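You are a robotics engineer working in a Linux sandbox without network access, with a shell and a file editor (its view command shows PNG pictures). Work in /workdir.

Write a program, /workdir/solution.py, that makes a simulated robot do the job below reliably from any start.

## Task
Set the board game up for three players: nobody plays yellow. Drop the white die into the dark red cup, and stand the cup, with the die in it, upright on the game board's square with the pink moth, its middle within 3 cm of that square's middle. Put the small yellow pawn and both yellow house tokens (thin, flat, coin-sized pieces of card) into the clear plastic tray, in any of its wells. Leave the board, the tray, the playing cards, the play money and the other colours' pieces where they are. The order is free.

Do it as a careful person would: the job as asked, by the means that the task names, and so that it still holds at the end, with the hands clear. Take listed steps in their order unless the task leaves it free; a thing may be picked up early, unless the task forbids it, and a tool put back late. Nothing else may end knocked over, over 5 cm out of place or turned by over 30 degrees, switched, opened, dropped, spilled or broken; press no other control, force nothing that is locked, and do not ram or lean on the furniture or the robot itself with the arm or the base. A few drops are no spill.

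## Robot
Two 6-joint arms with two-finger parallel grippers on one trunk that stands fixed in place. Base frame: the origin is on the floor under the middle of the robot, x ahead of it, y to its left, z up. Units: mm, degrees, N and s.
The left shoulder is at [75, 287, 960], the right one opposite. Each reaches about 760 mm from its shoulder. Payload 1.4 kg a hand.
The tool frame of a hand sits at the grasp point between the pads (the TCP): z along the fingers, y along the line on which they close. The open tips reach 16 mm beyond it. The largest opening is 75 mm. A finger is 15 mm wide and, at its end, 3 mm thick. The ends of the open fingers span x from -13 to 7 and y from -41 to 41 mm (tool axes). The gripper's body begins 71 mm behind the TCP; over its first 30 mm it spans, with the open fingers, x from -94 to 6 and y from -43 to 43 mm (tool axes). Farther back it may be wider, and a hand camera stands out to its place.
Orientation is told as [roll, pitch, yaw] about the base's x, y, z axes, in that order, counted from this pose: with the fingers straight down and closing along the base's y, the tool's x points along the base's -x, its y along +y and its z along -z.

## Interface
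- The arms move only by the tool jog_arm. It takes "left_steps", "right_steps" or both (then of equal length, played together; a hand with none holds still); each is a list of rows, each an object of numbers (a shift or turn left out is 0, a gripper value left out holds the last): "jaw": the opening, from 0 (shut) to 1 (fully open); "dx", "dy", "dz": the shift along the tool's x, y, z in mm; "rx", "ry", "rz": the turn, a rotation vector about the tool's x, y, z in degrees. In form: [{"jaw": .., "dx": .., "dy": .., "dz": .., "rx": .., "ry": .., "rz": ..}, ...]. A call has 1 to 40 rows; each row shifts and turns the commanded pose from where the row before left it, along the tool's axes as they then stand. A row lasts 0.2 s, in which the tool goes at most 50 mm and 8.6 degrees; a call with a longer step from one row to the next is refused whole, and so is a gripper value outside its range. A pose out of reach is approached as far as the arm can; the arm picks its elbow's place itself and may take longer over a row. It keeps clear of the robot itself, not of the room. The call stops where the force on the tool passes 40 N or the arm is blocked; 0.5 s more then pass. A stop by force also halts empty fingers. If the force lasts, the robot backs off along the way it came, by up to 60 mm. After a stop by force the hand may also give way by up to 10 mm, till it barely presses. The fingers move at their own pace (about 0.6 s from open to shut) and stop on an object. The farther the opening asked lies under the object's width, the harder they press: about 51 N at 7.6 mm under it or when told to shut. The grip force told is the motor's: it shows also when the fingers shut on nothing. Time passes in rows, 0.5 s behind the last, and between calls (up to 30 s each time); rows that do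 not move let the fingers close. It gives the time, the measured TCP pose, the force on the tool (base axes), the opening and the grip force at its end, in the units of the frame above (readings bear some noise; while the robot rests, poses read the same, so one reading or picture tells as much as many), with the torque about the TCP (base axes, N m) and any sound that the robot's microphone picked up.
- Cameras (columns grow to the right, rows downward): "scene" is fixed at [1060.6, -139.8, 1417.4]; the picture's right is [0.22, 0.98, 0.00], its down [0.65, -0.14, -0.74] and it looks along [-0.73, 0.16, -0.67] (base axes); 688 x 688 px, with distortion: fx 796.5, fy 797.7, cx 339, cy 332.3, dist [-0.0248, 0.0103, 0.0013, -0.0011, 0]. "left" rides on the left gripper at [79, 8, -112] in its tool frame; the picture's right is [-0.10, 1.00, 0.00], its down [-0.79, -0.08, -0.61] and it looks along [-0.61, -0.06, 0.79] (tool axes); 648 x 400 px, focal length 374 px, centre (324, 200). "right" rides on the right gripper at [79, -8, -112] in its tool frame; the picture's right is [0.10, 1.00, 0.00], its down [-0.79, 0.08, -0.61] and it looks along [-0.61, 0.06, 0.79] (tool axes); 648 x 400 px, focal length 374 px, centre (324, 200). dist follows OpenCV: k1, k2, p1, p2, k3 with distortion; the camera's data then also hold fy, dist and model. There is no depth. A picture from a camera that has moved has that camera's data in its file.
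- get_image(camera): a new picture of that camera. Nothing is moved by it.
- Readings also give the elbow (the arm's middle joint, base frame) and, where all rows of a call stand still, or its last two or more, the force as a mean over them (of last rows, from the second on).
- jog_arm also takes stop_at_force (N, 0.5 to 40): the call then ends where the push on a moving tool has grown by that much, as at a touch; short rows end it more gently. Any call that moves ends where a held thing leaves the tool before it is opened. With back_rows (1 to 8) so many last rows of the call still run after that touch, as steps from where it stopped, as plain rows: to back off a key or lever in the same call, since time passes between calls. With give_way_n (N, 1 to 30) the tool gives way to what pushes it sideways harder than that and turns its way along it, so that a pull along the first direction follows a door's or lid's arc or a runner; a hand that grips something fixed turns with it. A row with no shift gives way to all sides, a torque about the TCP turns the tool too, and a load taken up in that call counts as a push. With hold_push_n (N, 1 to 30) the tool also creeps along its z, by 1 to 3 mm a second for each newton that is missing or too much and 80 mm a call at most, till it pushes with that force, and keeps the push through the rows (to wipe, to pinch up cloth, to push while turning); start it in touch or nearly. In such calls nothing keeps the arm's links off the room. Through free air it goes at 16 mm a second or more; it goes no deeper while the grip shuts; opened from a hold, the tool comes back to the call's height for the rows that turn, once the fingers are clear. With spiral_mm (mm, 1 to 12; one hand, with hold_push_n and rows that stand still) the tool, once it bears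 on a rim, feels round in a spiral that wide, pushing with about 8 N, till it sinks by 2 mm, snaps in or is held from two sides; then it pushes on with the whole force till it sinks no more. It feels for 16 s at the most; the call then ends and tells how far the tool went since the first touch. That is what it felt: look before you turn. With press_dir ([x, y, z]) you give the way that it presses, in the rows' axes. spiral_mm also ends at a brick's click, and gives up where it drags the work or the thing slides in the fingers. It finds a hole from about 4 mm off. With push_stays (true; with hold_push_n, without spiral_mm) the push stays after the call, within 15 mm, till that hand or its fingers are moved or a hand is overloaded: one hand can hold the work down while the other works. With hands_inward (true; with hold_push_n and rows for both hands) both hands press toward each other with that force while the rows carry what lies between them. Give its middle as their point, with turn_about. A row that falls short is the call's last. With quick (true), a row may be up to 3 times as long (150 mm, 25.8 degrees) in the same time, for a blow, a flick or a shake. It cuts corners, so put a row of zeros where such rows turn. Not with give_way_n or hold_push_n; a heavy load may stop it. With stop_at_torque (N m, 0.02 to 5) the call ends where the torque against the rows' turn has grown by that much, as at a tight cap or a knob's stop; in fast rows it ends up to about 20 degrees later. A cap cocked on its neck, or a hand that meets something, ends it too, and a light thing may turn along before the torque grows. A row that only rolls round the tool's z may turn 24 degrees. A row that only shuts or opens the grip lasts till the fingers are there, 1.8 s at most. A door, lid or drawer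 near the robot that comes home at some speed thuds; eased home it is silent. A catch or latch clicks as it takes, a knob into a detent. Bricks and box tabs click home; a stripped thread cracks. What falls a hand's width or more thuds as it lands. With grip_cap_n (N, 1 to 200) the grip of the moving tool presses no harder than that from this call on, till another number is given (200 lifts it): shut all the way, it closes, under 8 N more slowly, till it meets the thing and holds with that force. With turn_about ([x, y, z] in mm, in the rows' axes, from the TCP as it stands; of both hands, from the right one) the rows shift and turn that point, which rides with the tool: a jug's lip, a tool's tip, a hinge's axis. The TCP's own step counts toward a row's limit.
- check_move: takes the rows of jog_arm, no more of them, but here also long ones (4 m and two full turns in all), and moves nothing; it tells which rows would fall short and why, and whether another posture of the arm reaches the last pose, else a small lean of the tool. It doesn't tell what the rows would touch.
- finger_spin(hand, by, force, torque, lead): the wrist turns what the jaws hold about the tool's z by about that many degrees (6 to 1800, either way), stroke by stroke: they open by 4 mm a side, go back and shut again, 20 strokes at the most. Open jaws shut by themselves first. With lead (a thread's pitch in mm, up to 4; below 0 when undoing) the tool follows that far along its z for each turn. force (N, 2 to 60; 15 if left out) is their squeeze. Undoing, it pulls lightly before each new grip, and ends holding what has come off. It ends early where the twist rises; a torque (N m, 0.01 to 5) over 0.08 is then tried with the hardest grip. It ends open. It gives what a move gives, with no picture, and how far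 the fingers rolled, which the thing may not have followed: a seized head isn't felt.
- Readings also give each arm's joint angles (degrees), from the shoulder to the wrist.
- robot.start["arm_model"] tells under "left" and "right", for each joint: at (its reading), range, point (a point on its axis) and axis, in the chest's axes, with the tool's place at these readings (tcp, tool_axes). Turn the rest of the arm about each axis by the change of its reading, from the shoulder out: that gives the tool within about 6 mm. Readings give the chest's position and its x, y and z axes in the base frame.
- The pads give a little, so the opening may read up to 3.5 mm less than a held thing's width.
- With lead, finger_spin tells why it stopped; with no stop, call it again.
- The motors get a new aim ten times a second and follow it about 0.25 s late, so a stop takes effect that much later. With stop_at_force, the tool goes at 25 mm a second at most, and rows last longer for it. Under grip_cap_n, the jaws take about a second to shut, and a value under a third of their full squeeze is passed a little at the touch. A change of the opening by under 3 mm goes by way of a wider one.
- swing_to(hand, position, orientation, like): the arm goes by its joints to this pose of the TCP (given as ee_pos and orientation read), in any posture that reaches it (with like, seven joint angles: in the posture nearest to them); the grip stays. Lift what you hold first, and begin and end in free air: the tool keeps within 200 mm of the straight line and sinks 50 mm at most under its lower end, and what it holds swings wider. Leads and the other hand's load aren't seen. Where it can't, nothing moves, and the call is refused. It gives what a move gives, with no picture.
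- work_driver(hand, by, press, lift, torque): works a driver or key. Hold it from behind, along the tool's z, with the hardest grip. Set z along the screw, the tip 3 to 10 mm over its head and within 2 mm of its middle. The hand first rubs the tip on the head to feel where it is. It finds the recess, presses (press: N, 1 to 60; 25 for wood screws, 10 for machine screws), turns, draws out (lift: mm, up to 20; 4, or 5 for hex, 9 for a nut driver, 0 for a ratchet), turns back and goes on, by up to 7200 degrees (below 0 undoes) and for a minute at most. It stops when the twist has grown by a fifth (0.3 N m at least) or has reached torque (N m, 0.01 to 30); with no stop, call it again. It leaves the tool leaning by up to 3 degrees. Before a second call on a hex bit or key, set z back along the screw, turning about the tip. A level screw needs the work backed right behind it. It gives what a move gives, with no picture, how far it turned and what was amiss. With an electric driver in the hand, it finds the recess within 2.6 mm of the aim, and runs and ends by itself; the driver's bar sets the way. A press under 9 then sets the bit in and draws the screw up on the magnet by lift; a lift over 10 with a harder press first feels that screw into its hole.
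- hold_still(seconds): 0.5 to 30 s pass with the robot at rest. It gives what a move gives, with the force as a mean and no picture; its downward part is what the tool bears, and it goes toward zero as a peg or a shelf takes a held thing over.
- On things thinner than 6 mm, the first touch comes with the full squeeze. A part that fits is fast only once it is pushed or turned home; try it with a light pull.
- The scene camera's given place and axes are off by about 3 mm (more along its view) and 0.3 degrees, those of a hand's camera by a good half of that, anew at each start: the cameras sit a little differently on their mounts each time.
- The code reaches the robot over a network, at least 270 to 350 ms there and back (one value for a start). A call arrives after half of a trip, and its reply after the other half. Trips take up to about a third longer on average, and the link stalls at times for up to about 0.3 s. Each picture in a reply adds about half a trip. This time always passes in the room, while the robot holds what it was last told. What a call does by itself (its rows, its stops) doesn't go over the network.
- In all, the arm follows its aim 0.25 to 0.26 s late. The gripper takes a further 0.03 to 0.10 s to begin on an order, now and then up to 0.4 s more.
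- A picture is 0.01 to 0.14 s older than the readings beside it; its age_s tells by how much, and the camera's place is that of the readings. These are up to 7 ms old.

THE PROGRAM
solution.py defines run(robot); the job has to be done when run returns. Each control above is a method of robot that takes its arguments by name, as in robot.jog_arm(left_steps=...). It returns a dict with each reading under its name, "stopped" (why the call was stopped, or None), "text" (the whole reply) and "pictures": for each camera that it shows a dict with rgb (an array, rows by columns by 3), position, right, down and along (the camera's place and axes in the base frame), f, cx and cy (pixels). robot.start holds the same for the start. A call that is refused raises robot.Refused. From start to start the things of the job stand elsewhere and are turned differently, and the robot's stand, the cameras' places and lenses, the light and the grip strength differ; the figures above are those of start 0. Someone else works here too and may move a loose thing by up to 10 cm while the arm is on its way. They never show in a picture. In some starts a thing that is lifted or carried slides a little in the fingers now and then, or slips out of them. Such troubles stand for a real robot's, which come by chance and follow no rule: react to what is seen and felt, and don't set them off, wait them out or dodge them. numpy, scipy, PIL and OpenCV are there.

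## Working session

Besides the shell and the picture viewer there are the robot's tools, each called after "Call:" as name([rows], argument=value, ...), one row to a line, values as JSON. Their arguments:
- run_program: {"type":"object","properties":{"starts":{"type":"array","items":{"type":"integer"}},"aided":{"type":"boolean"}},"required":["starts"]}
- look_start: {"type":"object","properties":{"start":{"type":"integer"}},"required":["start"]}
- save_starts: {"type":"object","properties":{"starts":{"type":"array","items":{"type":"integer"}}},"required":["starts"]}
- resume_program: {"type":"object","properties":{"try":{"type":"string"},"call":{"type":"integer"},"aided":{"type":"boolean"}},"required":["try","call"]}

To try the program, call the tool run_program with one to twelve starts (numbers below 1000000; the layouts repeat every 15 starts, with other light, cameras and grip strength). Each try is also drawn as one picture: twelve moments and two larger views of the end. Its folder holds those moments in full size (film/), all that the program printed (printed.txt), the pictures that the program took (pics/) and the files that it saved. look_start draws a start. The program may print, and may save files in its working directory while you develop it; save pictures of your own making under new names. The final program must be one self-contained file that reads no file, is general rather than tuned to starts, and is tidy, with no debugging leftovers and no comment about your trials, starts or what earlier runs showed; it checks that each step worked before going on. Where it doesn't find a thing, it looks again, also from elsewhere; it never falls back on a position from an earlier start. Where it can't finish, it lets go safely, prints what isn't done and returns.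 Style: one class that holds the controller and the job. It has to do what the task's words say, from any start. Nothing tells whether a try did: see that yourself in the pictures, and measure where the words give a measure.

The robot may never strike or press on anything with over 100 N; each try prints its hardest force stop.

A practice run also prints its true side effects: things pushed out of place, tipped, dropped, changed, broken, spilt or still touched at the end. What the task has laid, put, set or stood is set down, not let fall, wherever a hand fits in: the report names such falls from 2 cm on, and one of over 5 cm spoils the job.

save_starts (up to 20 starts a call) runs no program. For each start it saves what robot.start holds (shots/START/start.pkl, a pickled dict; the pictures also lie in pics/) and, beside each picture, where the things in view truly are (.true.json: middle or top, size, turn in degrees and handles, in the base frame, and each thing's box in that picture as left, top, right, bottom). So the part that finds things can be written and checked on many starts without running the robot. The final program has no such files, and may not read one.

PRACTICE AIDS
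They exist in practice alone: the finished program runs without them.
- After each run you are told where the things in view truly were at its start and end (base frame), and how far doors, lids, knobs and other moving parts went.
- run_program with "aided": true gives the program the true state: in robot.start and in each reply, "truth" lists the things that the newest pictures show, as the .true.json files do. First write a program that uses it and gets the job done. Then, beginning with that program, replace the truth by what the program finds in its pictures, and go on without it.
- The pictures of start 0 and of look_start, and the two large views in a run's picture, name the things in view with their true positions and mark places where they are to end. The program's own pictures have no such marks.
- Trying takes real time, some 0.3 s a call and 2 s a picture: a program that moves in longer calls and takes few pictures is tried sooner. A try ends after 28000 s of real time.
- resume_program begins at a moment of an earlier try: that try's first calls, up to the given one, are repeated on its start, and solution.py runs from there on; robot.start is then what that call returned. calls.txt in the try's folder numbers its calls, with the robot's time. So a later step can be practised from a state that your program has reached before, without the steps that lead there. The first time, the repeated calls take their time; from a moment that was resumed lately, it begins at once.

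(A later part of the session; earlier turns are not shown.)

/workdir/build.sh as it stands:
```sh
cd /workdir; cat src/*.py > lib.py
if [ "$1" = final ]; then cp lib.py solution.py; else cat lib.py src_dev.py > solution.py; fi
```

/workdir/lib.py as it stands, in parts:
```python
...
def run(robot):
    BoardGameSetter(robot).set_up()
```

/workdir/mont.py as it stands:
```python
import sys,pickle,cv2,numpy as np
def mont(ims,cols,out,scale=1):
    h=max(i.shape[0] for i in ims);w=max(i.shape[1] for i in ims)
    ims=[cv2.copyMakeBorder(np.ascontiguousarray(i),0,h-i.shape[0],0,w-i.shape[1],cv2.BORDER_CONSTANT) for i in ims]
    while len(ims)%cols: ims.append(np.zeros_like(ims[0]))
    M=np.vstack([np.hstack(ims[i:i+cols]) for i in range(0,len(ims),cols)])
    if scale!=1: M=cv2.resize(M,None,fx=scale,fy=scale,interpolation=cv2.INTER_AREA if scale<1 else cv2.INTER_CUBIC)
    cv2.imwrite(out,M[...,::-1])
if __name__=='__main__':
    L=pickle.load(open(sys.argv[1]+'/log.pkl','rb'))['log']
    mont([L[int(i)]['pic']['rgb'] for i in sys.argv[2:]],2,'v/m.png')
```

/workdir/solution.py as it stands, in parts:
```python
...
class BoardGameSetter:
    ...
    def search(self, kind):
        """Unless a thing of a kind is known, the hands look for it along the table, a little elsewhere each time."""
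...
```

```bash
cd /workdir && cat runs/041_start142/dev.txt | cut -c1-220 | sed -n 1,200p | grep -n -i -E "token|seat|grip|Setback|STOP" | head -60; cat src_dev.py
```

```text
2:     cup[403. -91.] s0.94 | moth[ 535. -169.] s0.58 | tray[610. 195.]185 s0.79 | token[457.  62.] s0.56 | token[379. 431.] s0.54 | pawn[415. 104.]90 s0.76 | die[443.  99.]85 s0.80   unseen: [] 4.7s
5:     token[463.  56.] s0.87 | pawn[422.  99.]89 s0.89 | die[450.  94.]85 s0.90   unseen: ['cup', 'moth', 'tray', 'token'] 1.8s
7:     token[464.  61.] s1.14 | pawn[423. 102.]91 s0.91 | die[451.  98.]85 s0.85   unseen: ['cup', 'moth', 'tray', 'token'] 1.7s
10:  grip left 33.9 -> 12.6 slide [1.5 0.3]
13:     cup[415. -94.] s0.94   unseen: ['moth', 'tray', 'token', 'token', 'pawn'] 0.4s
15:  grip left 12.6 -> 22.6 slide [0.5 0.5]
19:     cup[413. -93.] s0.94 | moth[ 542. -170.] s1.00 | tray[617. 193.]185 s0.80 | token[464.  61.] s1.14 | token[387. 428.] s0.53 | pawn[423. 102.]91 s0.91   unseen: [] 4.7s
22:     cup[415. -90.] s0.92 | token[464.  62.] s0.86 | pawn[423. 103.]91 s0.88   unseen: ['moth', 'tray', 'token'] 2.7s
24:     cup[415. -89.] s0.89 | token[464.  62.] s0.99   unseen: ['moth', 'tray', 'token', 'pawn'] 2.5s
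26:  grip right 75.0 -> 60.5 slide [-1.8 -0.5]
29:     moth[ 542. -168.] s1.00   unseen: ['tray', 'token', 'token', 'pawn'] 0.6s
32:  grip right 60.5 -> 75.0 slide [-0.2 -0.3]
34:     moth[ 542. -169.] s1.00 | tray[616. 194.]185 s0.80 | token[464.  62.] s0.99 | token[387. 429.] s0.54 | pawn[423. 103.]91 s0.88 | cup[ 539. -172.] s0.91   unseen: [] 6.0s
35:== pick token
37:     token[463.  61.] s0.96 | pawn[422. 103.]90 s0.88   unseen: ['moth', 'tray', 'token', 'cup'] 2.6s
39:     token[464.  62.] s1.24 | pawn[422. 103.]91 s0.91   unseen: ['moth', 'tray', 'token', 'cup'] 2.5s
42:  seat [-0.06, -0.14] roll -0.0 pitch 0 yaw 15 F [4.7, -1.1, 4.7]
43:  grip left 38.5 -> 17.6 slide [0.4 1. ]
44:Setback: the token is not in the fingers.
45:  grip left 17.6 -> 28.0 slide [-0.1  0.1]
47:     pawn[422. 103.]92 s0.90 | token[469.  64.] s1.22   unseen: ['moth', 'tray', 'token', 'cup'] 2.4s
49:     moth[ 542. -169.] s1.00 | tray[616. 194.]185 s0.80 | token[386. 429.] s0.54 | pawn[422. 103.]92 s0.90 | cup[ 539. -172.] s0.91 | token[468.  65.] s1.22   unseen: [] 5.6s
50:== pick token
52:     token[467.  64.] s0.94 | upended token[421.  98.]0 s1.00   unseen: ['moth', 'tray', 'token', 'cup'] 2.4s
54:     token[467.  64.] s1.21 | pawn[421. 102.]89 s0.90   unseen: ['moth', 'tray', 'token', 'cup'] 2.3s
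57:  seat [0.15, -0.22, -0.23, -0.06] roll -0.3 pitch 0 yaw 60 F [1.6, -0.1, 3.8]
58:  grip left 38.0 -> 19.4 slide [0.2 1.6]
59:  carried token [565.8 163.  791.3  -1.6 -28.8   3.3] w 19.4 19.4
61:     tray[616. 194.]185 s0.76   unseen: ['moth', 'token', 'cup', 'pawn'] 1.5s
63:  grip left 19.4 -> 29.3 slide [-0.2 -0.3]
65:     token[576. 166.] s1.03   unseen: ['moth', 'tray', 'token', 'cup', 'pawn'] 2.4s
67:     moth[ 542. -170.] s1.00 | tray[616. 194.]185 s0.80 | token[384. 429.] s0.54 | cup[ 539. -173.] s0.92 | pawn[421. 102.]89 s0.90 | token[573. 165.] s1.03   unseen: [] 5.5s
68:== pick token
70:     token[385. 429.] s0.94   unseen: ['moth', 'tray', 'cup', 'pawn', 'token'] 2.1s
72:     token[386. 429.] s1.31   unseen: ['moth', 'tray', 'cup', 'pawn', 'token'] 2.3s
75:  seat [-0.24, 0.07, 0.09] roll 0.8 pitch 0 yaw 0 F [3.8, 1.5, 4.9]
76:  grip left 38.4 -> 19.6 slide [-0.3 -1.5]
77:STOP stopped in row 4 (left hand): the held thing left the tool; the commanded pose is now the measured one
78:Setback: a move ended early: stopped in row 4 (left hand): the held thing left the tool; the commanded pose is now the measured one.
79:  grip left 16.8 -> 26.8 slide [0.  0.1]
81:     token[397. 411.] s1.15   unseen: ['moth', 'tray', 'cup', 'pawn', 'token'] 2.2s
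83:     moth[ 542. -170.] s1.00 | tray[615. 194.]185 s0.79 | cup[ 538. -173.] s0.92 | pawn[421. 102.]89 s0.90 | token[573. 164.] s1.03 | token[397. 410.] s1.15 | upended token[ 368. -296.]0 s1.00   unseen: [] 5.9s
86:     pawn[422. 102.]91 s0.88   unseen: ['moth', 'tray', 'cup', 'token', 'token', 'upended token'] 2.4s
88:     pawn[422. 102.]91 s0.90   unseen: ['moth', 'tray', 'cup', 'token', 'token', 'upended token'] 2.3s
91:  grip left 41.9 -> 25.8 slide [0.  1.5]
94:     tray[616. 194.]185 s0.74   unseen: ['moth', 'cup', 'token', 'token', 'upended token'] 1.8s
96:  grip left 25.8 -> 35.8 slide [0. 0.]
98:     token[573. 164.] s1.00 | pawn[567. 259.]89 s0.91   unseen: ['moth', 'tray', 'cup', 'token', 'upended token'] 1.9s
100:     moth[ 541. -170.] s1.00 | tray[615. 194.]185 s0.80 | cup[ 538. -174.] s0.92 | token[573. 164.] s1.00 | token[397. 410.] s1.15 | upended token[ 369. -297.]0 s1.00 | pawn[567. 259.]89 s0.91   unseen: [] 6.2s
101:== pick token
103:     token[397. 410.] s0.97 | pawn[567. 260.]88 s0.87   unseen: ['moth', 'tray', 'cup', 'token', 'upended token'] 2.3s
105:     token[397. 410.] s1.26   unseen: ['moth', 'tray', 'cup', 'token', 'upended token', 'pawn'] 2.4s
108:  seat [-0.3, 0.16, -0.04, -0.19] roll 0.6 pitch 0 yaw 30 F [4.2, 0.9, 4.5]
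109:  grip left 37.6 -> 19.7 slide [0.2 0.9]
110:STOP stopped in row 14 (left hand): the held thing left the tool; the commanded pose is now the measured one
111:Setback: a move ended early: stopped in row 14 (left hand): the held thing left the tool; the commanded pose is now the measured one.
112:  grip left 17.4 -> 27.6 slide [-0.8  0.4]
114:     token[573. 164.] s0.88 | pawn[567. 260.]88 s0.87   unseen: ['moth', 'tray', 'cup', 'upended token'] 2.3s
116:     moth[ 541. -170.] s1.00 | tray[615. 193.]185 s0.79 | cup[ 538. -174.] s0.92 | token[573. 164.] s0.88 | upended token[ 369. -297.]0 s1.00 | pawn[567. 260.]88 s0.87 | token[491. 216.] s0.59   unseen: [] 6.1s
117:== pick token


# ======== dev hooks
import pickle, time
np.set_printoptions(precision=1,suppress=True,linewidth=220)
_NAMES=dict(token='yellow house token',pawn='yellow pawn',die='die',cup='dice cup',moth='pink moth square',tray='clear game tray')
class Dbg(BoardGameSetter):
    n=0; log=[]; truth={}; ev=[]
    def add_unknowns(s,spreads,values=0.0):
        r=BoardGameSetter.add_unknowns(s,spreads,values); s.ev.append(('add',r,np.array(spreads,float),s.state[r].copy())); return r
    def unsettle(s,t,sp):
        BoardGameSetter.unsettle(s,t,sp); s.ev.append(('uns',t.slots,sp))
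    def absorb(s,rows,miss,noise):
        s.ev.append(('abs',rows.copy(),miss+rows@s.state,noise,miss.copy(),s.surprise(rows,miss,noise))); BoardGameSetter.absorb(s,rows,miss,noise)
    def slide(s,h,p,t):
        print('== slide',t.kind,s.place_of(t),s.way_out(t)); BoardGameSetter.slide(s,h,p,t)
    def shoot(s,camera):
        g=s.robot.get_image(camera=camera); s.n+=1
        s.tr=g.get('truth')
        class R:
            def get_image(_,camera): return g
        real=s.robot; s.robot=R()
        try: shot=BoardGameSetter.shoot(s,camera)
        finally: s.robot=real
        v=s.corrected(shot)
        s.ev.append(('look',camera,s.n)+(() if camera=='scene' else (s.read_pose(camera),np.array(s.reading[camera+'_joint angles']),s.command[camera].copy())))
        s.log.append(dict(cam=camera,pic=g['pictures'][camera],place=v.place,axes=v.axes,clear=v.clear.copy(),truth=s.tr,things=[(t.kind,s.place_of(t)) for t in s.things]))
        print(f'[{s.n} {camera} t={s.reading["clock"]}]', '' if camera=='scene' else s.true_pose(camera).round(0))
        return shot
    def look(s,camera,kinds=None):
        t0=time.process_time(); BoardGameSetter.look(s,camera,kinds); out=[]
        for t in s.things:
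            if t.last_look==s.looks:
                e=''
                T=[q for q in (s.tr['things'] if isinstance(s.tr,dict) else s.tr or []) if q['name']==_NAMES.get(t.kind,'yellow house token')]
                if T:
                    q=min(T,key=lambda q:distance(q.get('centre',q.get('top')),s.place_of(t))); e=f" e{s.place_of(t)-q.get('centre',q.get('top'))[:2]}"
                out.append(f"{t.kind}{s.place_of(t).round(0)}{'' if t.kind in('token','cup','moth') else round(t.yaw)} s{t.score:.2f}{e}")
        print('    ',' | '.join(out),'  unseen:',[t.kind for t in s.things if t.last_look!=s.looks],f'{time.process_time()-t0:.1f}s')
    def touch_down(s,hand):
        z=s.true_pose(hand); BoardGameSetter.touch_down(s,hand); print('  touch',(s.true_pose(hand)-z),'lag',round(s.lag(hand),1))
    def lower(s,hand,pose,over):
        r=BoardGameSetter.lower(s,hand,pose,over); print('  lower',hand,pose,'miss',s.true_pose(hand)-pose,'lag',s.read_pose(hand)-s.command[hand],r); return r
    def grip(s,hand,opening,**o):
        w=s.opening(hand); a=s.true_pose(hand); BoardGameSetter.grip(s,hand,opening,**o); print('  grip',hand,w,'->',s.opening(hand),'slide',(s.true_pose(hand)-a)[:2]@plane_turn(a[5]))
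    def carry(s,pose,lift):
        h=s.load.hand; w=s.opening(h); BoardGameSetter.carry(s,pose,lift); print('  carried',s.load.kind,s.true_pose(h),'w',w,s.opening(h))
    def seat_tips(s,h):
        a=s.true_pose(h); T=[]
        def jog(*A,**K):
            BoardGameSetter.jog(s,*A,**K); T.append(round(float(tool_axes(s.read_pose(h))[:,0]@s.reading[h+'_wrist_torque']),2))
        s.jog=jog
        try: BoardGameSetter.seat_tips(s,h)
        finally: del s.jog
        s.seated=s.true_pose(h); print('  seat',T,'roll',s.seated[3].round(1),'pitch',round(a[4]),'yaw',round(a[5]),'F',s.reading[h+'_wrist_force'])
    def close_in(s,kind,plan):
        print('== pick',kind); return BoardGameSetter.close_in(s,kind,plan)
    def peek_into_cup(s):
        r=BoardGameSetter.peek_into_cup(s); print('  peek',r); return r
def run(robot):
    import contextlib
    real=robot
    class Spy:
        def __getattr__(_,k): return getattr(real,k)
        def jog_arm(_,**k):
            r=real.jog_arm(**k)
            if r['stopped']: print('STOP',r['stopped'][:150])
            return r
    s=Dbg(Spy()); out=open('dev.txt','w')
    try:
        with contextlib.redirect_stdout(out): s.set_up()
    finally:
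        out.close(); pickle.dump(s.log,open('log.pkl','wb')); pickle.dump((s.ev,s.error_slots,real.start['arm_model']),open('ev.pkl','wb'))
        print(''.join(l for l in open('dev.txt') if l.startswith(('Setback','Not done','The game','STOP'))))
```

```bash
cd /workdir && python - <<'E'
import cv2,numpy as np
from mont import mont
import glob
def pics(run,ns):
    out=[]
    for n in ns:
        f=glob.glob(f'runs/{run}/pics/{n:03d}_*.png')[0]
        im=cv2.imread(f)[...,::-1].copy()
        if im.shape[0]>400: im=im[250:650,20:668].copy()
        cv2.putText(im,f'{run[-3:]} {n}',(5,25),0,.8,(255,255,0),2); out.append(im)
    return out
mont(pics('041_start142',[72,85,93,96]),2,'v/m.png',1)
E
ls runs/041_start141/pics runs/041_start137/pics | grep png | tr '\n' ' '
```

```text
000_left.png 000_right.png 000_scene.png 003_scene.png 006_left.png 010_left.png 022_left.png 036_right.png 040_scene.png 043_right.png 047_right.png 056_scene.png 069_scene.png 072_left.png 076_left.png 095_left.png 100_scene.png 102_left.png 106_left.png 121_left.png 126_scene.png 128_left.png 132_left.png 149_scene.png 154_left.png 159_scene.png 161_left.png 165_left.png 175_scene.png 180_left.png 185_scene.png 000_left.png 000_right.png 000_scene.png 003_scene.png 006_left.png 010_left.png 021_left.png 034_right.png 037_scene.png 040_right.png 044_right.png 052_scene.png 064_scene.png 067_left.png 071_left.png 084_scene.png 090_left.png 094_scene.png 097_left.png 100_left.png 118_left.png 122_scene.png 124_left.png 128_left.png 144_scene.png 150_left.png 155_scene.png 157_left.png 161_left.png 171_scene.png 173_scene.png 175_scene.png 180_left.png 185_scene.png 
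```

View /workdir/v/m.png

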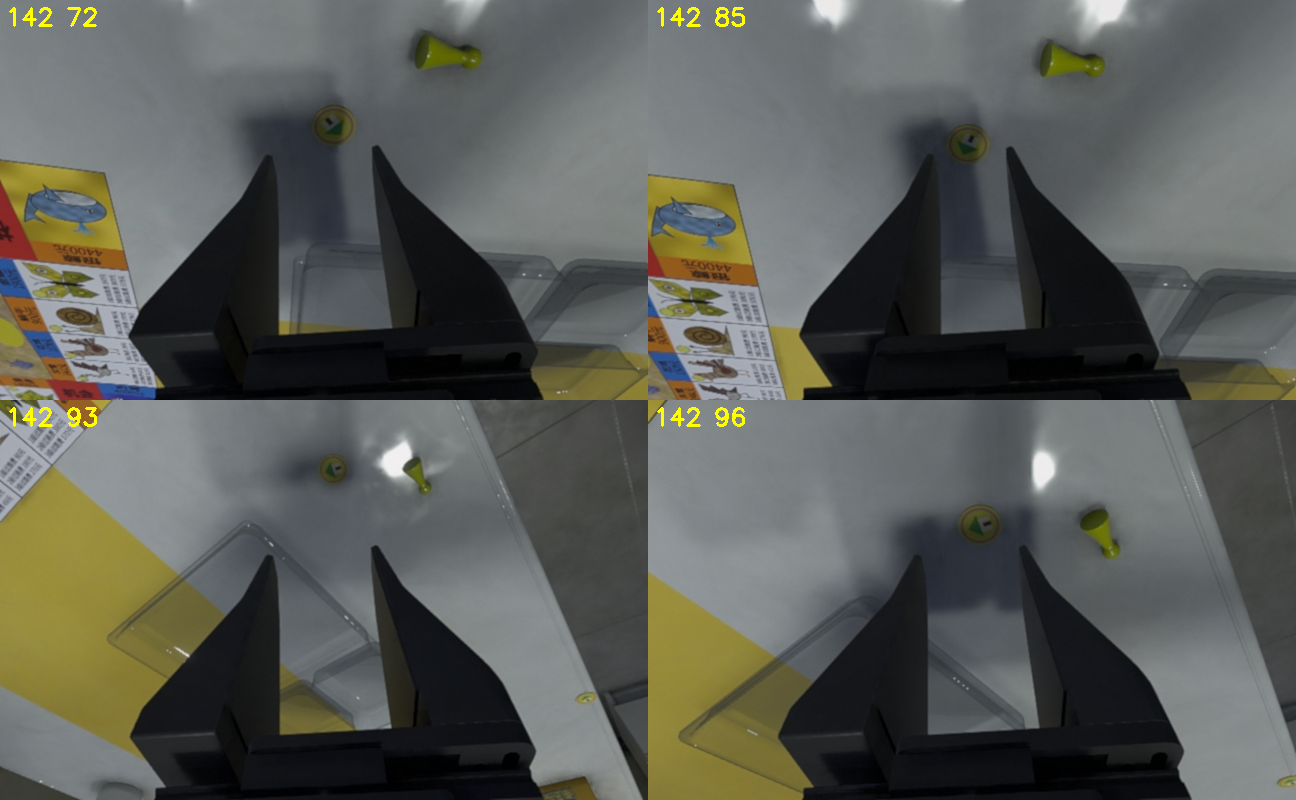

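```bash
cd /workdir && for s in 137 141; do echo == $s; grep -E "^== |token\[|seat|grip|Setback|STOP|^\[" runs/041_start$s/dev.txt | cut -c1-200 | sed -n 22,70p; done
```

```text
== 137
[11 left t=120.5] [357. 177. 886.  -1.   0.   1.]
     token[374. 177.] s1.28 | token[377. 274.] s1.22 | pawn[375.  53.]90 s0.91   unseen: ['moth', 'tray', 'cup'] 2.7s
[12 left t=127.3] [374. 174. 789.  -0.  -1.   0.]
     token[374. 177.] s1.57 | token[377. 275.] s1.45 | pawn[375.  53.]91 s0.96   unseen: ['moth', 'tray', 'cup'] 2.0s
  seat [0.14, -0.24, -0.23, -0.14] roll -0.2 pitch 0 yaw 0 F [3.0, -2.4, 5.8]
  grip left 38.4 -> 19.4 slide [0.2 0.6]
STOP stopped in row 9 (left hand): the held thing left the tool; the commanded pose is now the measured one
Setback: a move ended early: stopped in row 9 (left hand): the held thing left the tool; the commanded pose is now the measured one.
  grip left 16.8 -> 26.5 slide [0.7 0.1]
[13 left t=158.6] [475. 107. 833.  -0. -17.  -0.]
     token[479. 112.] s1.39   unseen: ['moth', 'tray', 'token', 'pawn', 'cup'] 2.3s
[14 scene t=166.7] 
     moth[ 493. -216.] s0.56 | tray[542. 106.]159 s0.81 | token[377. 275.] s1.45 | pawn[375.  54.]91 s0.96 | cup[ 494. -219.] s0.95 | token[478. 112.] s1.39   unseen: [] 4.9s
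== pick token
[15 left t=175.0] [356. 277. 886.  -0.   0.   0.]
     token[377. 274.] s1.25 | token[478. 112.] s0.98   unseen: ['moth', 'tray', 'pawn', 'cup'] 2.5s
[16 left t=181.6] [378. 274. 789.  -0.  -1.   0.]
     token[378. 274.] s1.59 | token[478. 112.] s0.93   unseen: ['moth', 'tray', 'pawn', 'cup'] 2.4s
  seat [0.22, -0.06, -0.18] roll -0.1 pitch 0 yaw 0 F [3.8, -0.7, 7.8]
  grip left 37.6 -> 16.7 slide [ 0.2 -0.2]
Setback: the token is not in the fingers.
  grip left 16.7 -> 26.8 slide [ 0.2 -0.4]
[17 left t=206.9] [372. 274. 790.  -0.   2.  -0.]
     token[478. 112.] s0.93 | token[378. 276.] s1.56   unseen: ['moth', 'tray', 'pawn', 'cup'] 2.1s
[18 scene t=215.1] 
     moth[ 493. -217.] s0.56 | tray[542. 106.]159 s0.81 | pawn[375.  53.]91 s0.96 | cup[ 494. -219.] s0.95 | token[478. 112.] s0.93 | token[378. 276.] s1.56   unseen: [] 6.0s
== pick token
[19 left t=224.3] [363. 265. 887.  -0.   0.  45.]
     token[478. 112.] s1.18 | token[377. 276.] s1.32   unseen: ['moth', 'tray', 'pawn', 'cup'] 3.0s
[20 left t=231.4] [377. 274. 790.  -1.  -0.  45.]
     token[377. 276.] s1.52   unseen: ['moth', 'tray', 'pawn', 'cup', 'token'] 2.5s
  seat [0.57, 0.17, -0.43, -0.45, -0.19] roll -0.8 pitch 0 yaw 45 F [3.0, 0.2, 8.5]
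  grip left 37.9 -> 19.7 slide [-1.2  2.9]
[21 scene t=260.5] 
  grip left 19.7 -> 29.5 slide [-0.4  0.5]
[22 left t=271.2] [476.  64. 796.   1.   0.  60.]
     token[481.  66.] s1.26   unseen: ['moth', 'tray', 'pawn', 'cup', 'token'] 2.3s
[23 scene t=279.6] 
     moth[ 493. -217.] s0.56 | tray[542. 106.]159 s0.81 | pawn[374.  53.]91 s0.96 | cup[ 494. -219.] s0.94 | token[477. 112.] s1.18 | token[481.  67.] s1.26   unseen: [] 6.5s
== pick pawn
[24 left t=290.2] [324.  52. 884.  -2. -11.   2.]
     pawn[375.  53.]91 s0.90 | token[481.  68.] s0.92   unseen: ['moth', 'tray', 'cup', 'token'] 2.4s
[25 left t=296.9] [371.  50. 795.  -1. -12.   1.]
     pawn[375.  53.]90 s0.91 | token[481.  68.] s0.98   unseen: ['moth', 'tray', 'cup', 'token'] 2.7s
  grip left 42.3 -> 25.6 slide [ 1.4 -1.1]
[26 scene t=316.6] 
  grip left 25.6 -> 35.6 slide [0.5 0.1]
[27 left t=327.6] [520.  88. 802.   1. -29.  -1.]
[28 scene t=336.1] 
== 141
== pick token
[11 left t=121.8] [376.  75. 888.  -1.  -1.  15.]
     token[393.  78.] s1.08 | pawn[425. 106.]90 s0.86   unseen: ['moth', 'tray', 'token', 'cup'] 2.2s
[12 left t=128.4] [394.  75. 791.  -0.  -1.  15.]
     token[393.  78.] s1.39 | pawn[425. 195.]147 s0.87   unseen: ['moth', 'tray', 'token', 'pawn', 'cup'] 2.4s
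  seat [0.07, -0.13] roll -0.0 pitch 0 yaw 15 F [3.8, -1.6, 5.3]
  grip left 37.6 -> 19.6 slide [0.4 1. ]
[13 scene t=152.2] 
  grip left 19.6 -> 29.3 slide [-0.1 -0.3]
[14 left t=162.4] [515. 263. 800.  -0. -19.  -0.]
     token[526. 263.] s1.30   unseen: ['moth', 'tray', 'token', 'pawn', 'cup', 'pawn'] 1.8s
[15 scene t=170.7] 
     moth[ 544. -166.] s0.62 | tray[577. 238.]-1 s0.81 | token[448. 359.] s0.48 | cup[ 539. -165.] s0.88 | pawn[425. 197.]147 s0.87 | token[524. 263.] s1.30   unseen: [] 6.1s
== pick token
[16 left t=180.5] [430. 360. 887.   0.  -0.   0.]
     token[448. 357.] s1.08 | pawn[426. 196.]146 s0.92 | token[524. 262.] s0.91   unseen: ['moth', 'tray', 'cup'] 1.9s
[17 left t=186.6] [447. 357. 791.  -0.  -1.   0.]
     token[447. 357.] s1.40   unseen: ['moth', 'tray', 'cup', 'pawn', 'token'] 2.3s
  seat [-0.19, 0.21, 0.14, 0.09] roll 0.3 pitch 0 yaw 0 F [2.9, 0.9, 3.9]
  grip left 38.5 -> 19.1 slide [-0.3  0.3]
Setback: the token is not in the fingers.
  grip left 17.4 -> 27.6 slide [-0.  -0.1]
[18 left t=217.8] [515. 314. 826.  -1. -17.   0.]
     token[524. 262.] s1.21   unseen: ['moth', 'tray', 'cup', 'pawn'] 2.1s
[19 scene t=225.8] 
     moth[ 544. -167.] s0.62 | tray[577. 236.]-1 s0.82 | cup[ 539. -165.] s0.89 | pawn[426. 196.]146 s0.92 | token[524. 262.] s1.21 | token[440. 355.] s0.47   unseen: [] 6.1s
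== pick token
[20 left t=235.8] [436. 336. 886.   0.  -0.  90.]
     token[440. 353.] s1.13   unseen: ['moth', 'tray', 'cup', 'pawn', 'token'] 2.3s
[21 left t=242.3] [441. 351. 789.  -0.  -0.  90.]
     token[439. 353.] s1.40   unseen: ['moth', 'tray', 'cup', 'pawn', 'token'] 2.2s
  seat [0.19, 0.15, -0.41, -0.25, -0.09] roll -1.4 pitch -1 yaw 75 F [3.1, 2.0, 4.0]
  grip left 38.5 -> 19.2 slide [-1.7  2. ]
[22 scene t=268.5] 
  grip left 19.2 -> 29.7 slide [-0.1  0.3]
[23 left t=280.8] [532. 311. 795.   1.   0.  90.]
     token[535. 312.] s1.03   unseen: ['moth', 'tray', 'cup', 'pawn', 'token'] 2.5s
[24 scene t=289.4] 
     moth[ 543. -167.] s0.62 | tray[575. 234.]-1 s0.79 | cup[ 538. -165.] s0.88 | pawn[425. 194.]146 s0.92 | token[523. 259.] s1.21 | token[535. 311.] s1.03   unseen: [] 5.7s
== pick pawn
[25 left t=299.0] [413. 182. 884.  -0.  -1.  56.]
     pawn[424. 193.]147 s0.88 | token[535. 311.] s0.76   unseen: ['moth', 'tray', 'cup', 'token'] 2.6s
[26 left t=305.7] [426. 191. 793.  -0.  -0.  57.]
  grip left 42.1 -> 25.7 slide [-0.  -1.4]
[27 scene t=324.9] 
[28 scene t=329.3] 
[29 scene t=333.3] 
  grip left 25.7 -> 35.4 slide [-0.3  0.1]
[30 left t=343.9] [531. 296. 807.   0. -20.  30.]
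```

```bash
cd /workdir && cat src/20_vision.py
```

```text
# ---------------------------------------------------------------- pictures

def make_view(picture):
    """A camera's place and its picture as lightness, yellowness and greenness.

    The three tones are logarithmic and counted from the table's grey, so that they
    depend little on the light and on the camera.
    """
    u, _, v = np.linalg.svd(np.array([picture[k] for k in ("right", "down", "along")]).T)
    red, green, blue = np.moveaxis(np.log(picture["rgb"].astype(np.float32) + 4), -1, 0)
    light = (red + green) / 2
    tone = np.dstack([light, light - blue, green - red])
    grey = tone[(np.abs(tone[..., 1]) < 0.35) & (np.abs(tone[..., 2]) < 0.2)]
    if len(grey):
        tone -= np.median(grey[grey[:, 0] >= np.percentile(grey[:, 0], 88) - 0.4], 0)
    lens = np.array([[picture["f"], 0, picture["cx"]],
                     [0, picture.get("fy", picture["f"]), picture["cy"]], [0, 0, 1]])
    return SimpleNamespace(place=np.array(picture["position"], float), axes=u @ v, lens=lens,
                           dist=np.array(picture.get("dist", np.zeros(5)), float),
                           tone=tone, clear=np.ones(light.shape, np.uint8), stripe_x=-np.inf)


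def moved(view, pivot, error):
    """The view after a turn (error[:3]) about a pivot and a shift (error[3:])."""
    rotation = turn(error[:3])
    place = pivot + rotation @ (view.place - pivot) + error[3:]
    return SimpleNamespace(**{**vars(view), "axes": rotation @ view.axes, "place": place})


def project(view, points):
    """Pixels of points; those far outside the field of view land outside the picture."""
    q = (np.asarray(points, float) - view.place) @ view.axes
    x, y = np.moveaxis(np.clip(q[..., :2] / np.maximum(q[..., 2:], 1), -2, 2), -1, 0)
    k1, k2, p1, p2, k3 = view.dist
    r2 = np.minimum(x * x + y * y, 1.5)
    gain = 1 + r2 * (k1 + r2 * (k2 + r2 * k3))
    bent = np.stack([x * gain + 2 * p1 * x * y + p2 * (r2 + 2 * x * x),
                     y * gain + p1 * (r2 + 2 * y * y) + 2 * p2 * x * y], -1)
    return bent * np.diag(view.lens)[:2] + view.lens[:2, 2]


def hide(view, solid, margin=3):
    """Marks the part of the picture that a convex solid covers."""
    hull = cv2.convexHull(np.round(project(view, solid)).astype(np.int32))
    cv2.fillConvexPoly(view.clear, hull, 0)
    cv2.polylines(view.clear, [hull], True, 0, 2 * margin + 1)


def sample(view, points):
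    """The tones at a grid of points, and which of the points are in clear sight."""
    pixels = project(view, points).astype(np.float32)
    steep = distance(points, view.place) < 1.7 * (view.place[2] - points[..., 2])
    seen = steep & (cv2.remap(view.clear, pixels, None, cv2.INTER_NEAREST) > 0)
    tone = cv2.remap(view.tone, pixels, None, cv2.INTER_LINEAR, borderMode=cv2.BORDER_REPLICATE)
    return tone, seen


def top_view(view, area, z, step, angle=0.0):
    """The picture laid onto the level plane z, over an area (middle, half sizes)."""
    middle, half = area
    spans = [np.arange(-round(h / step), round(h / step) + 1) * step for h in half]
    local = np.stack(np.meshgrid(*spans, indexing="ij"), -1)
    xy = np.asarray(middle)[:2] + local @ plane_turn(angle).T
    tone, seen = sample(view, at_height(xy, z))
    return SimpleNamespace(xy=xy, local=local, seen=seen, step=step, light=tone[..., 0], yellow=tone[..., 1],
                           green=tone[..., 2], on_stripe=xy[..., 0] > view.stripe_x - 5)


def around(xy, half):
    return np.asarray(xy)[:2], (half, half)


def ring_mean(top, values, inner, outer):
    """For every point of a top view, the mean of what is seen in a ring around it."""
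    n = int(np.ceil(outer / top.step))
    radius = np.hypot(*np.mgrid[-n:n + 1, -n:n + 1]) * top.step
    ring = np.clip((outer - radius) / top.step + 0.5, 0, 1)
    if inner:
        ring *= np.clip((radius - inner) / top.step + 0.5, 0, 1)
    ring = (ring / ring.sum()).astype(np.float32)
    seen = top.seen.astype(np.float32)
    share = cv2.filter2D(seen, -1, ring, borderType=cv2.BORDER_CONSTANT)
    total = cv2.filter2D(seen * values.astype(np.float32), -1, ring, borderType=cv2.BORDER_CONSTANT)
    return total / np.maximum(share, 0.05)


def peaks(score, least, spacing):
    """Indices of the local maxima above a least score, some pixels apart, the best first."""
    maxima = np.argwhere((score > least) & (score >= ndimage.maximum_filter(score, 2 * spacing + 1)))
    found = []
    for index in sorted(map(tuple, maxima), key=lambda index: -score[index]):
        if all(distance(index, other) > spacing for other in found):
            found.append(index)
    return found


def disc(radius):
    return cv2.getStructuringElement(cv2.MORPH_ELLIPSE, (2 * round(radius) + 1,) * 2)


def spots_filled(image, reach):
    """The image with its dark spots filled in, up to a radius in pixels; dark lines stay."""
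    ends = [np.round(reach + np.outer((-reach, reach), heading(angle))).astype(int) for angle in range(0, 180, 30)]
    strokes = [cv2.line(np.zeros((2 * reach + 1,) * 2, np.uint8), *map(tuple, pair), 1) for pair in ends]
    return np.min([cv2.morphologyEx(image, cv2.MORPH_CLOSE, stroke) for stroke in strokes], 0)


def printed(top):
    """Where the colour is neither the table's grey nor that of its yellow stripe."""
    off_colour = np.abs(top.green + 0.125 * np.maximum(top.yellow, 0)) > 0.11
    return off_colour | (top.yellow > 1.25) | (top.yellow < -0.45)


def clutter(top, inner, outer):
    """For every point of a top view, how much of a ring around it is not bare table."""
    return ring_mean(top, printed(top) | (top.yellow > 0.4) & ~top.on_stripe, inner, outer)


def blobs(top, mask):
    """Yields the connected parts of a mask that are wholly in sight: pixels and middle index."""
    count, labels, stats, middles = cv2.connectedComponentsWithStats(mask.astype(np.uint8))
    cut = set(labels[~ndimage.minimum_filter(top.seen, 5, mode="constant")])
    for label in set(range(1, count)) - cut:
        if 15 < stats[label, cv2.CC_STAT_AREA] * top.step ** 2 < 600:
            yield labels == label, tuple(np.round(middles[label][::-1]).astype(int))


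def find_tokens(view, area, z=TABLE_Z + 1):
    """Middles of the yellow house tokens: a green roof in a yellow disc with an orange ring."""
    top = top_view(view, area, z, 1.0)
    roof = ring_mean(top, top.green, 0, 4.5) - ring_mean(top, top.green, 7, 9.5)
    yellow = ring_mean(top, (top.yellow > 0.15) & (np.abs(top.green) < 0.27), 6, 9.5)
    plain = clutter(top, 14, 22) < 0.3
    whole = ndimage.minimum_filter(top.seen, 15)
    found = []
    for index in peaks(roof * (yellow > 0.8) * plain * whole, 0.09, 12)[:8]:
        xy, score, house_is_pale = fit_token(view, top.xy[index], z)
        if score + roof[index] > 0.35 and house_is_pale:
            found.append(SimpleNamespace(xy=xy, yaw=0.0, score=score + roof[index]))
    return sorted(found, key=lambda token: -token.score)


def fit_token(view, xy, z):
    """Fits a token's rim and ring around a point: its middle, the fit, and whether the house is pale."""
    top = top_view(view, around(xy, 22), z, 0.4)
    rim = ring_mean(top, top.yellow, 5.5, 10.5) - ring_mean(top, top.yellow, 10.5, 13)
    ring = (ring_mean(top, top.green, 6, 7.5) + ring_mean(top, top.green, 9.5, 11)) / 2 \
        - ring_mean(top, top.green, 7.8, 9.2)
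    score = np.where(distance(top.xy, xy) < 5, np.maximum(rim, 0) + 3 * ring, -1)
    best = np.unravel_index(score.argmax(), score.shape)
    radius = distance(top.xy, top.xy[best])
    house_is_pale = np.median(top.yellow[radius < 4]) < np.median(top.yellow[np.abs(radius - 6.5) < 1])
    return top.xy[best], score[best], house_is_pale


def find_perched_tokens(view, area):
    """Tokens whose size in the picture tells that they lie as high as the top of the tray's walls."""
    z = TABLE_Z + TRAY_HEIGHT + 1

    def fit(token, lower):
        ray = at_height(token.xy, z) - view.place
        return fit_token(view, token.xy - lower * ray[:2] / ray[2], z - lower)[1]

    return [token for token in find_tokens(view, area, z)
            if max(fit(token, -5), fit(token, 0)) > max(fit(token, lower) for lower in (12, 18, 25)) + 0.1]


def find_upended_tokens(view, area):
    """Yellowish slivers on the bare grey table, as a token shows that stands on its edge."""
    top = top_view(view, area, TABLE_Z + TOKEN_RADIUS, 0.7)
    plain = (clutter(top, 22, 30) < 0.15) & (ring_mean(top, top.on_stripe, 0, 20) < 0.01)
    return [SimpleNamespace(xy=top.xy[blob].mean(0), yaw=0.0, score=1.0)
            for blob, index in blobs(top, ndimage.binary_closing(top.yellow > 0.22, np.ones((3, 3))))
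            if plain[index] and 14 < np.hypot(*np.ptp(top.xy[blob], axis=0)) < 50]


def pawn_colour(top):
    """From 0 to 1: yellower than the ground and close to solid lemon, which tokens lack."""
    ground = np.where(top.on_stripe, 1.1, 0.5)
    lemon = (top.yellow > ground) & (top.green < 0.25) & (top.yellow + 4 * top.green > 0.9)
    core = cv2.erode(lemon.astype(np.uint8), disc(1.6 / top.step))
    yellow = np.clip((top.yellow - ground) / 0.6 + 0.5, 0, 1) * cv2.dilate(core, disc(5.0 / top.step))
    return ndimage.grey_closing(yellow, round(2.8 / top.step))


def find_pawns(view, area):
    """The yellow pawn: a small, deep lemon blob of the pawn's outline."""
    top = top_view(view, area, TABLE_Z + PAWN_AXIS_HEIGHT, 0.7)
    plain = clutter(top, 19, 27) < 0.3
    found = [fit_pawn(view, top.xy[index]) for blob, index in blobs(top, pawn_colour(top) > 0.5)
             if plain[index] and blob.sum() * top.step ** 2 > 80]
    return sorted((pawn for pawn in found if pawn.score > 0.6), key=lambda pawn: -pawn.score)


def pawn_solids(xy, yaw):
    """The lying pawn's cone and head; the yaw points from its foot to its head."""
    ring = heading(np.arange(0, 360, 30)).T
    cone = [(along, *(radius * point)) for along, radius in ((-13, 6.2), (5, 2)) for point in ring]
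    head = [(9.3 + 3.7 * np.sin(arc), *(3.7 * np.cos(arc) * point))
            for arc in np.linspace(-1.4, 1.4, 5) for point in ring]
    lying = turn([0, 0, yaw]) @ turn([0, 6, 0])
    return [np.array(part) @ lying.T + at_height(xy, TABLE_Z + 4.8) for part in (cone, head)]


def fit_pawn(view, xy):
    """Fits the pawn's outline to the yellow around a point; the score is their overlap."""
    step, z = 0.4, TABLE_Z + PAWN_AXIS_HEIGHT
    top = top_view(view, around(xy, 22), z, step)
    yellow = pawn_colour(top)

    def overlap(guess):
        drawn = np.zeros(yellow.shape, np.uint8)
        for solid in pawn_solids(guess[:2], guess[2]):
            rays = solid - view.place
            shadow = view.place[:2] + rays[:, :2] * (z - view.place[2]) / rays[:, 2:]
            corners = np.round((shadow - top.xy[0, 0])[:, ::-1] / step * 16).astype(np.int32)
            cv2.fillConvexPoly(drawn, cv2.convexHull(corners), 1, shift=4)
        shared = yellow[drawn > 0].sum()
        return shared / (drawn.sum() + yellow[radius < 17].sum() - shared)

    radius = distance(top.xy, xy)
    start = max((np.r_[xy + 2.5 * heading(yaw), yaw] for yaw in range(0, 360, 15)), key=overlap)
    best = minimize(lambda guess: -overlap(guess), start, method="Nelder-Mead", options={
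        "initial_simplex": start + np.vstack([np.zeros(3), np.diag([1.5, 1.5, 8])]), "xatol": 0.2, "fatol": 0.002})
    return SimpleNamespace(xy=best.x[:2], yaw=best.x[2], score=-best.fun)


def find_dice(view, area):
    """Middle and turn of the die: a small cluster of dark pips on white, on plain ground."""
    top = top_view(view, area, TABLE_Z + DIE_SIDE / 2, 0.7)
    lightness = np.minimum(top.light, cv2.medianBlur(top.light, 5) + 0.2)
    filled = spots_filled(lightness, 7)
    pips = np.clip(filled - lightness - 0.05, 0, 0.5) * (filled > -1.6) * (top.yellow < 0.5)
    cluster = ring_mean(top, pips, 0, 8) - 2 * ring_mean(top, pips, 16, 28)
    white = ring_mean(top, (top.yellow > 0.35) | (np.abs(top.green) > 0.15), 0, 7) < 0.3
    plain = clutter(top, 14, 28) < 0.3
    whole = ndimage.minimum_filter(top.seen, 19)
    found = [fit_die(view, top.xy[index]) for index in peaks(cluster * white * plain * whole, 0.017, 14)[:10]]
    return sorted((die for die in found if die.score > 0.75 and die.depth > 0.18), key=lambda die: -die.score)


def fit_die(view, xy):
    """Matches each face of a die, at each turn, around a point; depth is how dark the pips are."""
    step, z = 0.4, TABLE_Z + DIE_SIDE
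    local = np.moveaxis(np.mgrid[-15:16, -15:16], 0, -1) * step
    inside = np.hypot(*local.T) < 6.0
    slopes = np.linalg.qr(np.column_stack([np.ones(inside.sum()), local[inside]]))[0]
    blur = 0.6 * np.linalg.norm(at_height(xy, z) - view.place) / view.lens[0, 0] / step
    faces = [(face, yaw) for face in DIE_FACES for yaw in range(0, 180 if len(face) in (2, 3, 6) else 90, 5)]
    patterns = []
    for face, yaw in faces:
        spots = 3.1 * np.array(face) @ plane_turn(yaw).T
        white = distance(local[:, :, None], spots).min(-1) > (2.2 if len(face) == 1 else 1.25)
        patterns.append(cv2.GaussianBlur(white.astype(np.float32), (0, 0), blur)[inside])
    top = top_view(view, around(xy, 18), z, step)
    windows = np.lib.stride_tricks.sliding_window_view(np.exp(top.light), inside.shape)[..., inside]
    windows = np.minimum(windows / windows.mean(-1, keepdims=True), 1.35)
    windows, patterns = (rows - rows @ slopes @ slopes.T for rows in (windows, np.array(patterns)))
    sizes = np.linalg.norm(patterns, axis=1)
    along = windows @ patterns.T / sizes
    handicap = [0.25 if len(face) == 1 else 0.1 if len(face) < 4 else 0 for face, _ in faces]
    scores = along / (np.linalg.norm(windows, axis=-1, keepdims=True) + 1e-3) - handicap
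    row, column, which = np.unravel_index(scores.argmax(), scores.shape)
    return SimpleNamespace(xy=top.xy[row + 15, column + 15], yaw=float(faces[which][1]),
                           score=scores.max(), depth=along[row, column, which] / sizes[which])


def cup_outline(xy, foot_z=TABLE_Z):
    circle = heading(np.arange(0, 360, 10)).T
    return np.vstack([at_height(xy + CUP_RIM_RADIUS * circle, foot_z + CUP_HEIGHT),
                      at_height(xy + CUP_FOOT_RADIUS * circle, foot_z)])


def dark_red(light, yellow, green):
    return (light - green / 2 < -0.6) & (green < -0.2) & (yellow > -0.1)


def find_cups(view, area):
    """Middle of the upright dark red cup, from a fit of its outline."""
    top = top_view(view, area, TABLE_Z + CUP_HEIGHT / 2, 2.0)
    filled = ring_mean(top, dark_red(top.light, top.yellow, top.green), 0, 34) * top.seen
    index = np.unravel_index(filled.argmax(), filled.shape)
    if filled[index] < 0.4:
        return []
    light, yellow, green = np.moveaxis(cv2.GaussianBlur(view.tone, (0, 0), 0.7), -1, 0)
    red = dark_red(light, yellow, green) | (light < -0.8) & (green < -0.1) & (yellow > -0.15)
    votes = (ndimage.binary_fill_holes(ndimage.binary_closing(red, np.ones((5, 5)))) - 0.5) * view.clear

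    def covered(xy):
        drawn = np.zeros(votes.shape, np.uint8)
        corners = np.round(project(view, cup_outline(xy)) * 16).astype(np.int32)
        return cv2.fillConvexPoly(drawn, cv2.convexHull(corners), 1, shift=4) > 0

    start = top.xy[index]
    xy = minimize(lambda xy: -votes[covered(xy)].sum(), start, method="Nelder-Mead",
                  options={"initial_simplex": start + [[0, 0], [6, 0], [0, 6]], "xatol": 0.1, "fatol": 5}).x
    inside = covered(xy) & (view.clear > 0)
    rim_seen = sample(view, cup_outline(xy)[None, :36])[1].mean()
    score = 2 * votes[inside].mean() if inside.any() else 0
    return [SimpleNamespace(xy=xy, yaw=0.0, score=score)] if score > 0.45 and rim_seen > 0.6 else []


def shows_die_in_cup(view, near):
    """Whether a pale spot of the die's size shows on the floor of the cup."""
    for cup in find_cups(view, around(near, 120)):
        top = top_view(view, around(cup.xy, 45), TABLE_Z + CUP_FLOOR + DIE_SIDE, 0.7)
        light = ndimage.grey_closing(cv2.GaussianBlur(top.light, (0, 0), 1), 7)
        pale = cv2.erode(light + spots_filled(-light, 18), disc(4))
        return bool((pale * top.seen)[distance(top.xy, cup.xy) < CUP_FOOT_RADIUS - 2].max() > 0.2)
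    return False


def find_moths(view, area):
    """Middle of the pink moth's square: a large pink figure with an orange label, beside a red square."""
    top = top_view(view, area, TABLE_Z + 1, 1.0)
    pink = (top.green < -0.11) & (top.yellow < 0) & (top.light > -1.7) & top.seen
    red = (top.green < -0.42) & (top.yellow > 0.1) & (top.yellow < -0.8 * top.green) \
        & (top.light - top.green / 2 > -0.6)
    orange = (top.green < -0.25) & (top.yellow > -1.1 * top.green)
    neighbours = (np.abs(ring_mean(top, red, 26, 48) - 0.15) < 0.1) & (ring_mean(top, orange, 20, 38) > 0.07)
    score = ring_mean(top, pink, 0, 20) * neighbours * top.seen
    index = np.unravel_index(score.argmax(), score.shape)
    if score[index] < 0.33 or not top.seen[distance(top.xy, top.xy[index]) < 26].all():
        return []
    xy = top.xy[pink & (distance(top.xy, top.xy[index]) < 24)].mean(0)
    return [SimpleNamespace(xy=xy, yaw=0.0, score=score[index])]


def on_board(moth, xy, margin=0):
    return (np.abs(xy - moth - np.mean(BOARD_CORNERS, 0)) - margin < np.ptp(BOARD_CORNERS, axis=0) / 2).all(-1)


def board_marks(view, moth):
    """Places and descriptions of the distinct spots on and around the board."""
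    top = top_view(view, around(moth + np.mean(BOARD_CORNERS, 0), 300), TABLE_Z + 1, 1.0)
    grey = np.clip(200 + 80 * top.light, 0, 255).astype(np.uint8)
    points, looks = cv2.SIFT_create().detectAndCompute(grey, ndimage.minimum_filter(top.seen, 9).astype(np.uint8))
    places = np.array([top.xy[0, 0] + point.pt[::-1] for point in points]).reshape(-1, 2)
    return SimpleNamespace(moth=moth, places=places, looks=looks)


def follow_moth(view, before):
    """Where the moth's square is while it is covered, from how the board's print has moved."""
    now = board_marks(view, before.moth)
    if min(len(now.places), len(before.places)) < 15:
        return []
    offsets, usable = before.places - before.moth, on_board(before.moth, before.places)
    pairs = [first for first, second in cv2.BFMatcher().knnMatch(before.looks, now.looks, k=2)
             if first.distance < 0.75 * second.distance and usable[first.queryIdx]]
    if len(pairs) < 15:
        return []
    motion, agree = cv2.estimateAffinePartial2D(offsets[[pair.queryIdx for pair in pairs]],
                                                now.places[[pair.trainIdx for pair in pairs]])
    return [SimpleNamespace(xy=motion[:, 2], yaw=0.0, score=1.0)] if agree.sum() >= 15 else []


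def find_trays(view, area):
    """Middle and turn of the clear tray, from the faint lines of its rim and dividers."""
    rough = fit_tray(view, area, 3.0, np.arange(0, 180, 3.0))
    tray = fit_tray(view, around(rough.xy, 170), 1.5, rough.yaw + np.arange(-3, 3.5, 1.0))
    return [tray] if tray.score > 0.5 else []


def fit_tray(view, area, step, yaws):
    fine = 0.75
    top = top_view(view, area, TABLE_Z + TRAY_HEIGHT, fine)
    usable = ndimage.minimum_filter(top.seen & ~printed(top) & (top.light > -0.8), 3)
    smooth = cv2.GaussianBlur(top.light, (0, 0), 0.8)
    along_x, along_y = cv2.Sobel(smooth, -1, 0, 1) / 8, cv2.Sobel(smooth, -1, 1, 0) / 8
    weight = usable / (along_x ** 2 + along_y ** 2 + 0.006 ** 2)
    grain = np.dstack([(along_x ** 2 - along_y ** 2) * weight, 2 * along_x * along_y * weight])
    skip = round(step / fine)
    grain = cv2.GaussianBlur(grain, (0, 0), 0.75 * skip)[::skip, ::skip]
    pivot = (np.array(grain.shape[1::-1]) - 1) / 2
    size = int(np.hypot(*grain.shape[:2]))
    wide, long, divider, corners, thick = (round(length / step) for length in (*TRAY_HALF, TRAY_DIVIDER, 14, 4))

    def line(values, box, rows, columns):
        mean = np.clip(cv2.blur(values, box[::-1], borderType=cv2.BORDER_CONSTANT), 0.02, None)
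        return np.roll(np.sqrt(mean), (-rows, -columns), (0, 1))

    best = SimpleNamespace(score=0.0)
    for yaw in yaws:
        warp = cv2.getRotationMatrix2D(tuple(pivot), -yaw, 1)
        warp[:, 2] += size / 2 - pivot
        across = cv2.warpAffine(grain @ heading(2 * yaw).astype(np.float32), warp, (size, size))
        rim = sum(line(across, (1, 2 * long - corners), side * wide, 0)
                  + line(-across, (2 * wide - corners, 1), 0, side * long) for side in (-1, 1))
        for side, flip in ((1, 0), (-1, 180)):
            score = (rim + line(-across, (2 * wide - corners, thick), 0, side * divider)
                     + line(across, (thick, long + divider - corners), 0, side * (divider - long) // 2)) / 6
            row, column = np.unravel_index(score.argmax(), score.shape)
            if score[row, column] > best.score:
                offset = cv2.invertAffineTransform(warp) @ [column, row, 1]
                best = SimpleNamespace(xy=top.xy[0, 0] + offset[::-1] * step, yaw=yaw + flip,
                                       score=score[row, column])
    return best


def find_border(view, kind):
    """Two points on the table's near edge or on that of its yellow stripe, or None."""
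    (x, y), (depth, width) = WORK_AREA
    grid = np.stack(np.meshgrid(np.arange(x - depth, x + depth, 0.5),
                                np.arange(y - width, y + width, 2.0), indexing="ij"), -1)
    tone, seen = sample(view, at_height(grid, TABLE_Z))
    top = SimpleNamespace(light=tone[..., 0], yellow=tone[..., 1], green=tone[..., 2])
    values = top.yellow if kind == "stripe" else np.minimum(top.light, 0)
    values, plain, seen = (cv2.blur(image.astype(np.float32), (4, 1))[:, ::4]
                           for image in (values, ~printed(top), seen))
    rise = ndimage.gaussian_filter1d(values, 2.5, axis=0, order=1)
    mean = ndimage.uniform_filter1d(values, 20, axis=0)
    before, after = np.roll(mean, 18, 0), np.roll(mean, -18, 0)
    if kind == "stripe":
        likely = (np.abs(before) < 0.3) & (np.abs(after - 0.8) < 0.35)
    else:
        likely = (after > -0.55) & (after - before > 0.35)
    likely &= (ndimage.minimum_filter1d(seen, 25, axis=0) > 0.99) & (np.roll(plain, -12, 0) > 0.5)
    rise = np.where(likely, rise, 0)
    rows = rise.argmax(0)
    points = grid[:, ::4][rows, np.arange(len(rows))][rise.max(0) > 0.015]
    if len(points) < 8:
        return None
    pairs = [(a, b) for a in points[::2] for b in points[1::3] if b[1] - a[1] > 40]
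    fits = [np.abs(points[:, 0] - a[0] - (points[:, 1] - a[1]) * (b[0] - a[0]) / (b[1] - a[1])) < 1.2
            for a, b in pairs if abs(b[0] - a[0]) < 0.4 * (b[1] - a[1])]
    points = points[max(fits, key=np.sum)] if fits else points[:0]
    if len(points) < 8:
        return None
    ends = points[:, 1].mean() + points[:, 1].std() * np.array([-1, 1])
    return np.column_stack([np.polyval(np.polyfit(points[:, 1], points[:, 0], 1), ends), ends])
```

```bash
cd /workdir && sh build.sh final && awk 'length>120{print FILENAME": "FNR": "length}' solution.py; python -m pyflakes solution.py 2>&1 | head; python - <<'E'
import ast,re
src=open('/workdir/solution.py').read()
t=ast.parse(src)
names=set()
for n in ast.walk(t):
    if isinstance(n,(ast.FunctionDef,ast.ClassDef)): names.add(n.name)
for n in t.body:
    if isinstance(n,ast.Assign):
        for x in ast.walk(n.targets[0]):
            if isinstance(x,ast.Name): names.add(x.id)
    if isinstance(n,(ast.Import,ast.ImportFrom)):
        for a in n.names: names.add((a.asname or a.name).split('.')[0])
for n in sorted(names):
    c=len(re.findall(r'\b'+n+r'\b',src))
    if c<2: print('unused',n)
print(len(src.splitlines()), [l for l in src.splitlines() if re.search(r'open\(|pickle|truth|import os|time\.',l)])
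E
```

```text
python3.13: No module named pyflakes
unused __init__
unused run
1382 ['        """Unless a thing of a kind is known, the hands look for it along the table, a little elsewhere each time."""']
```

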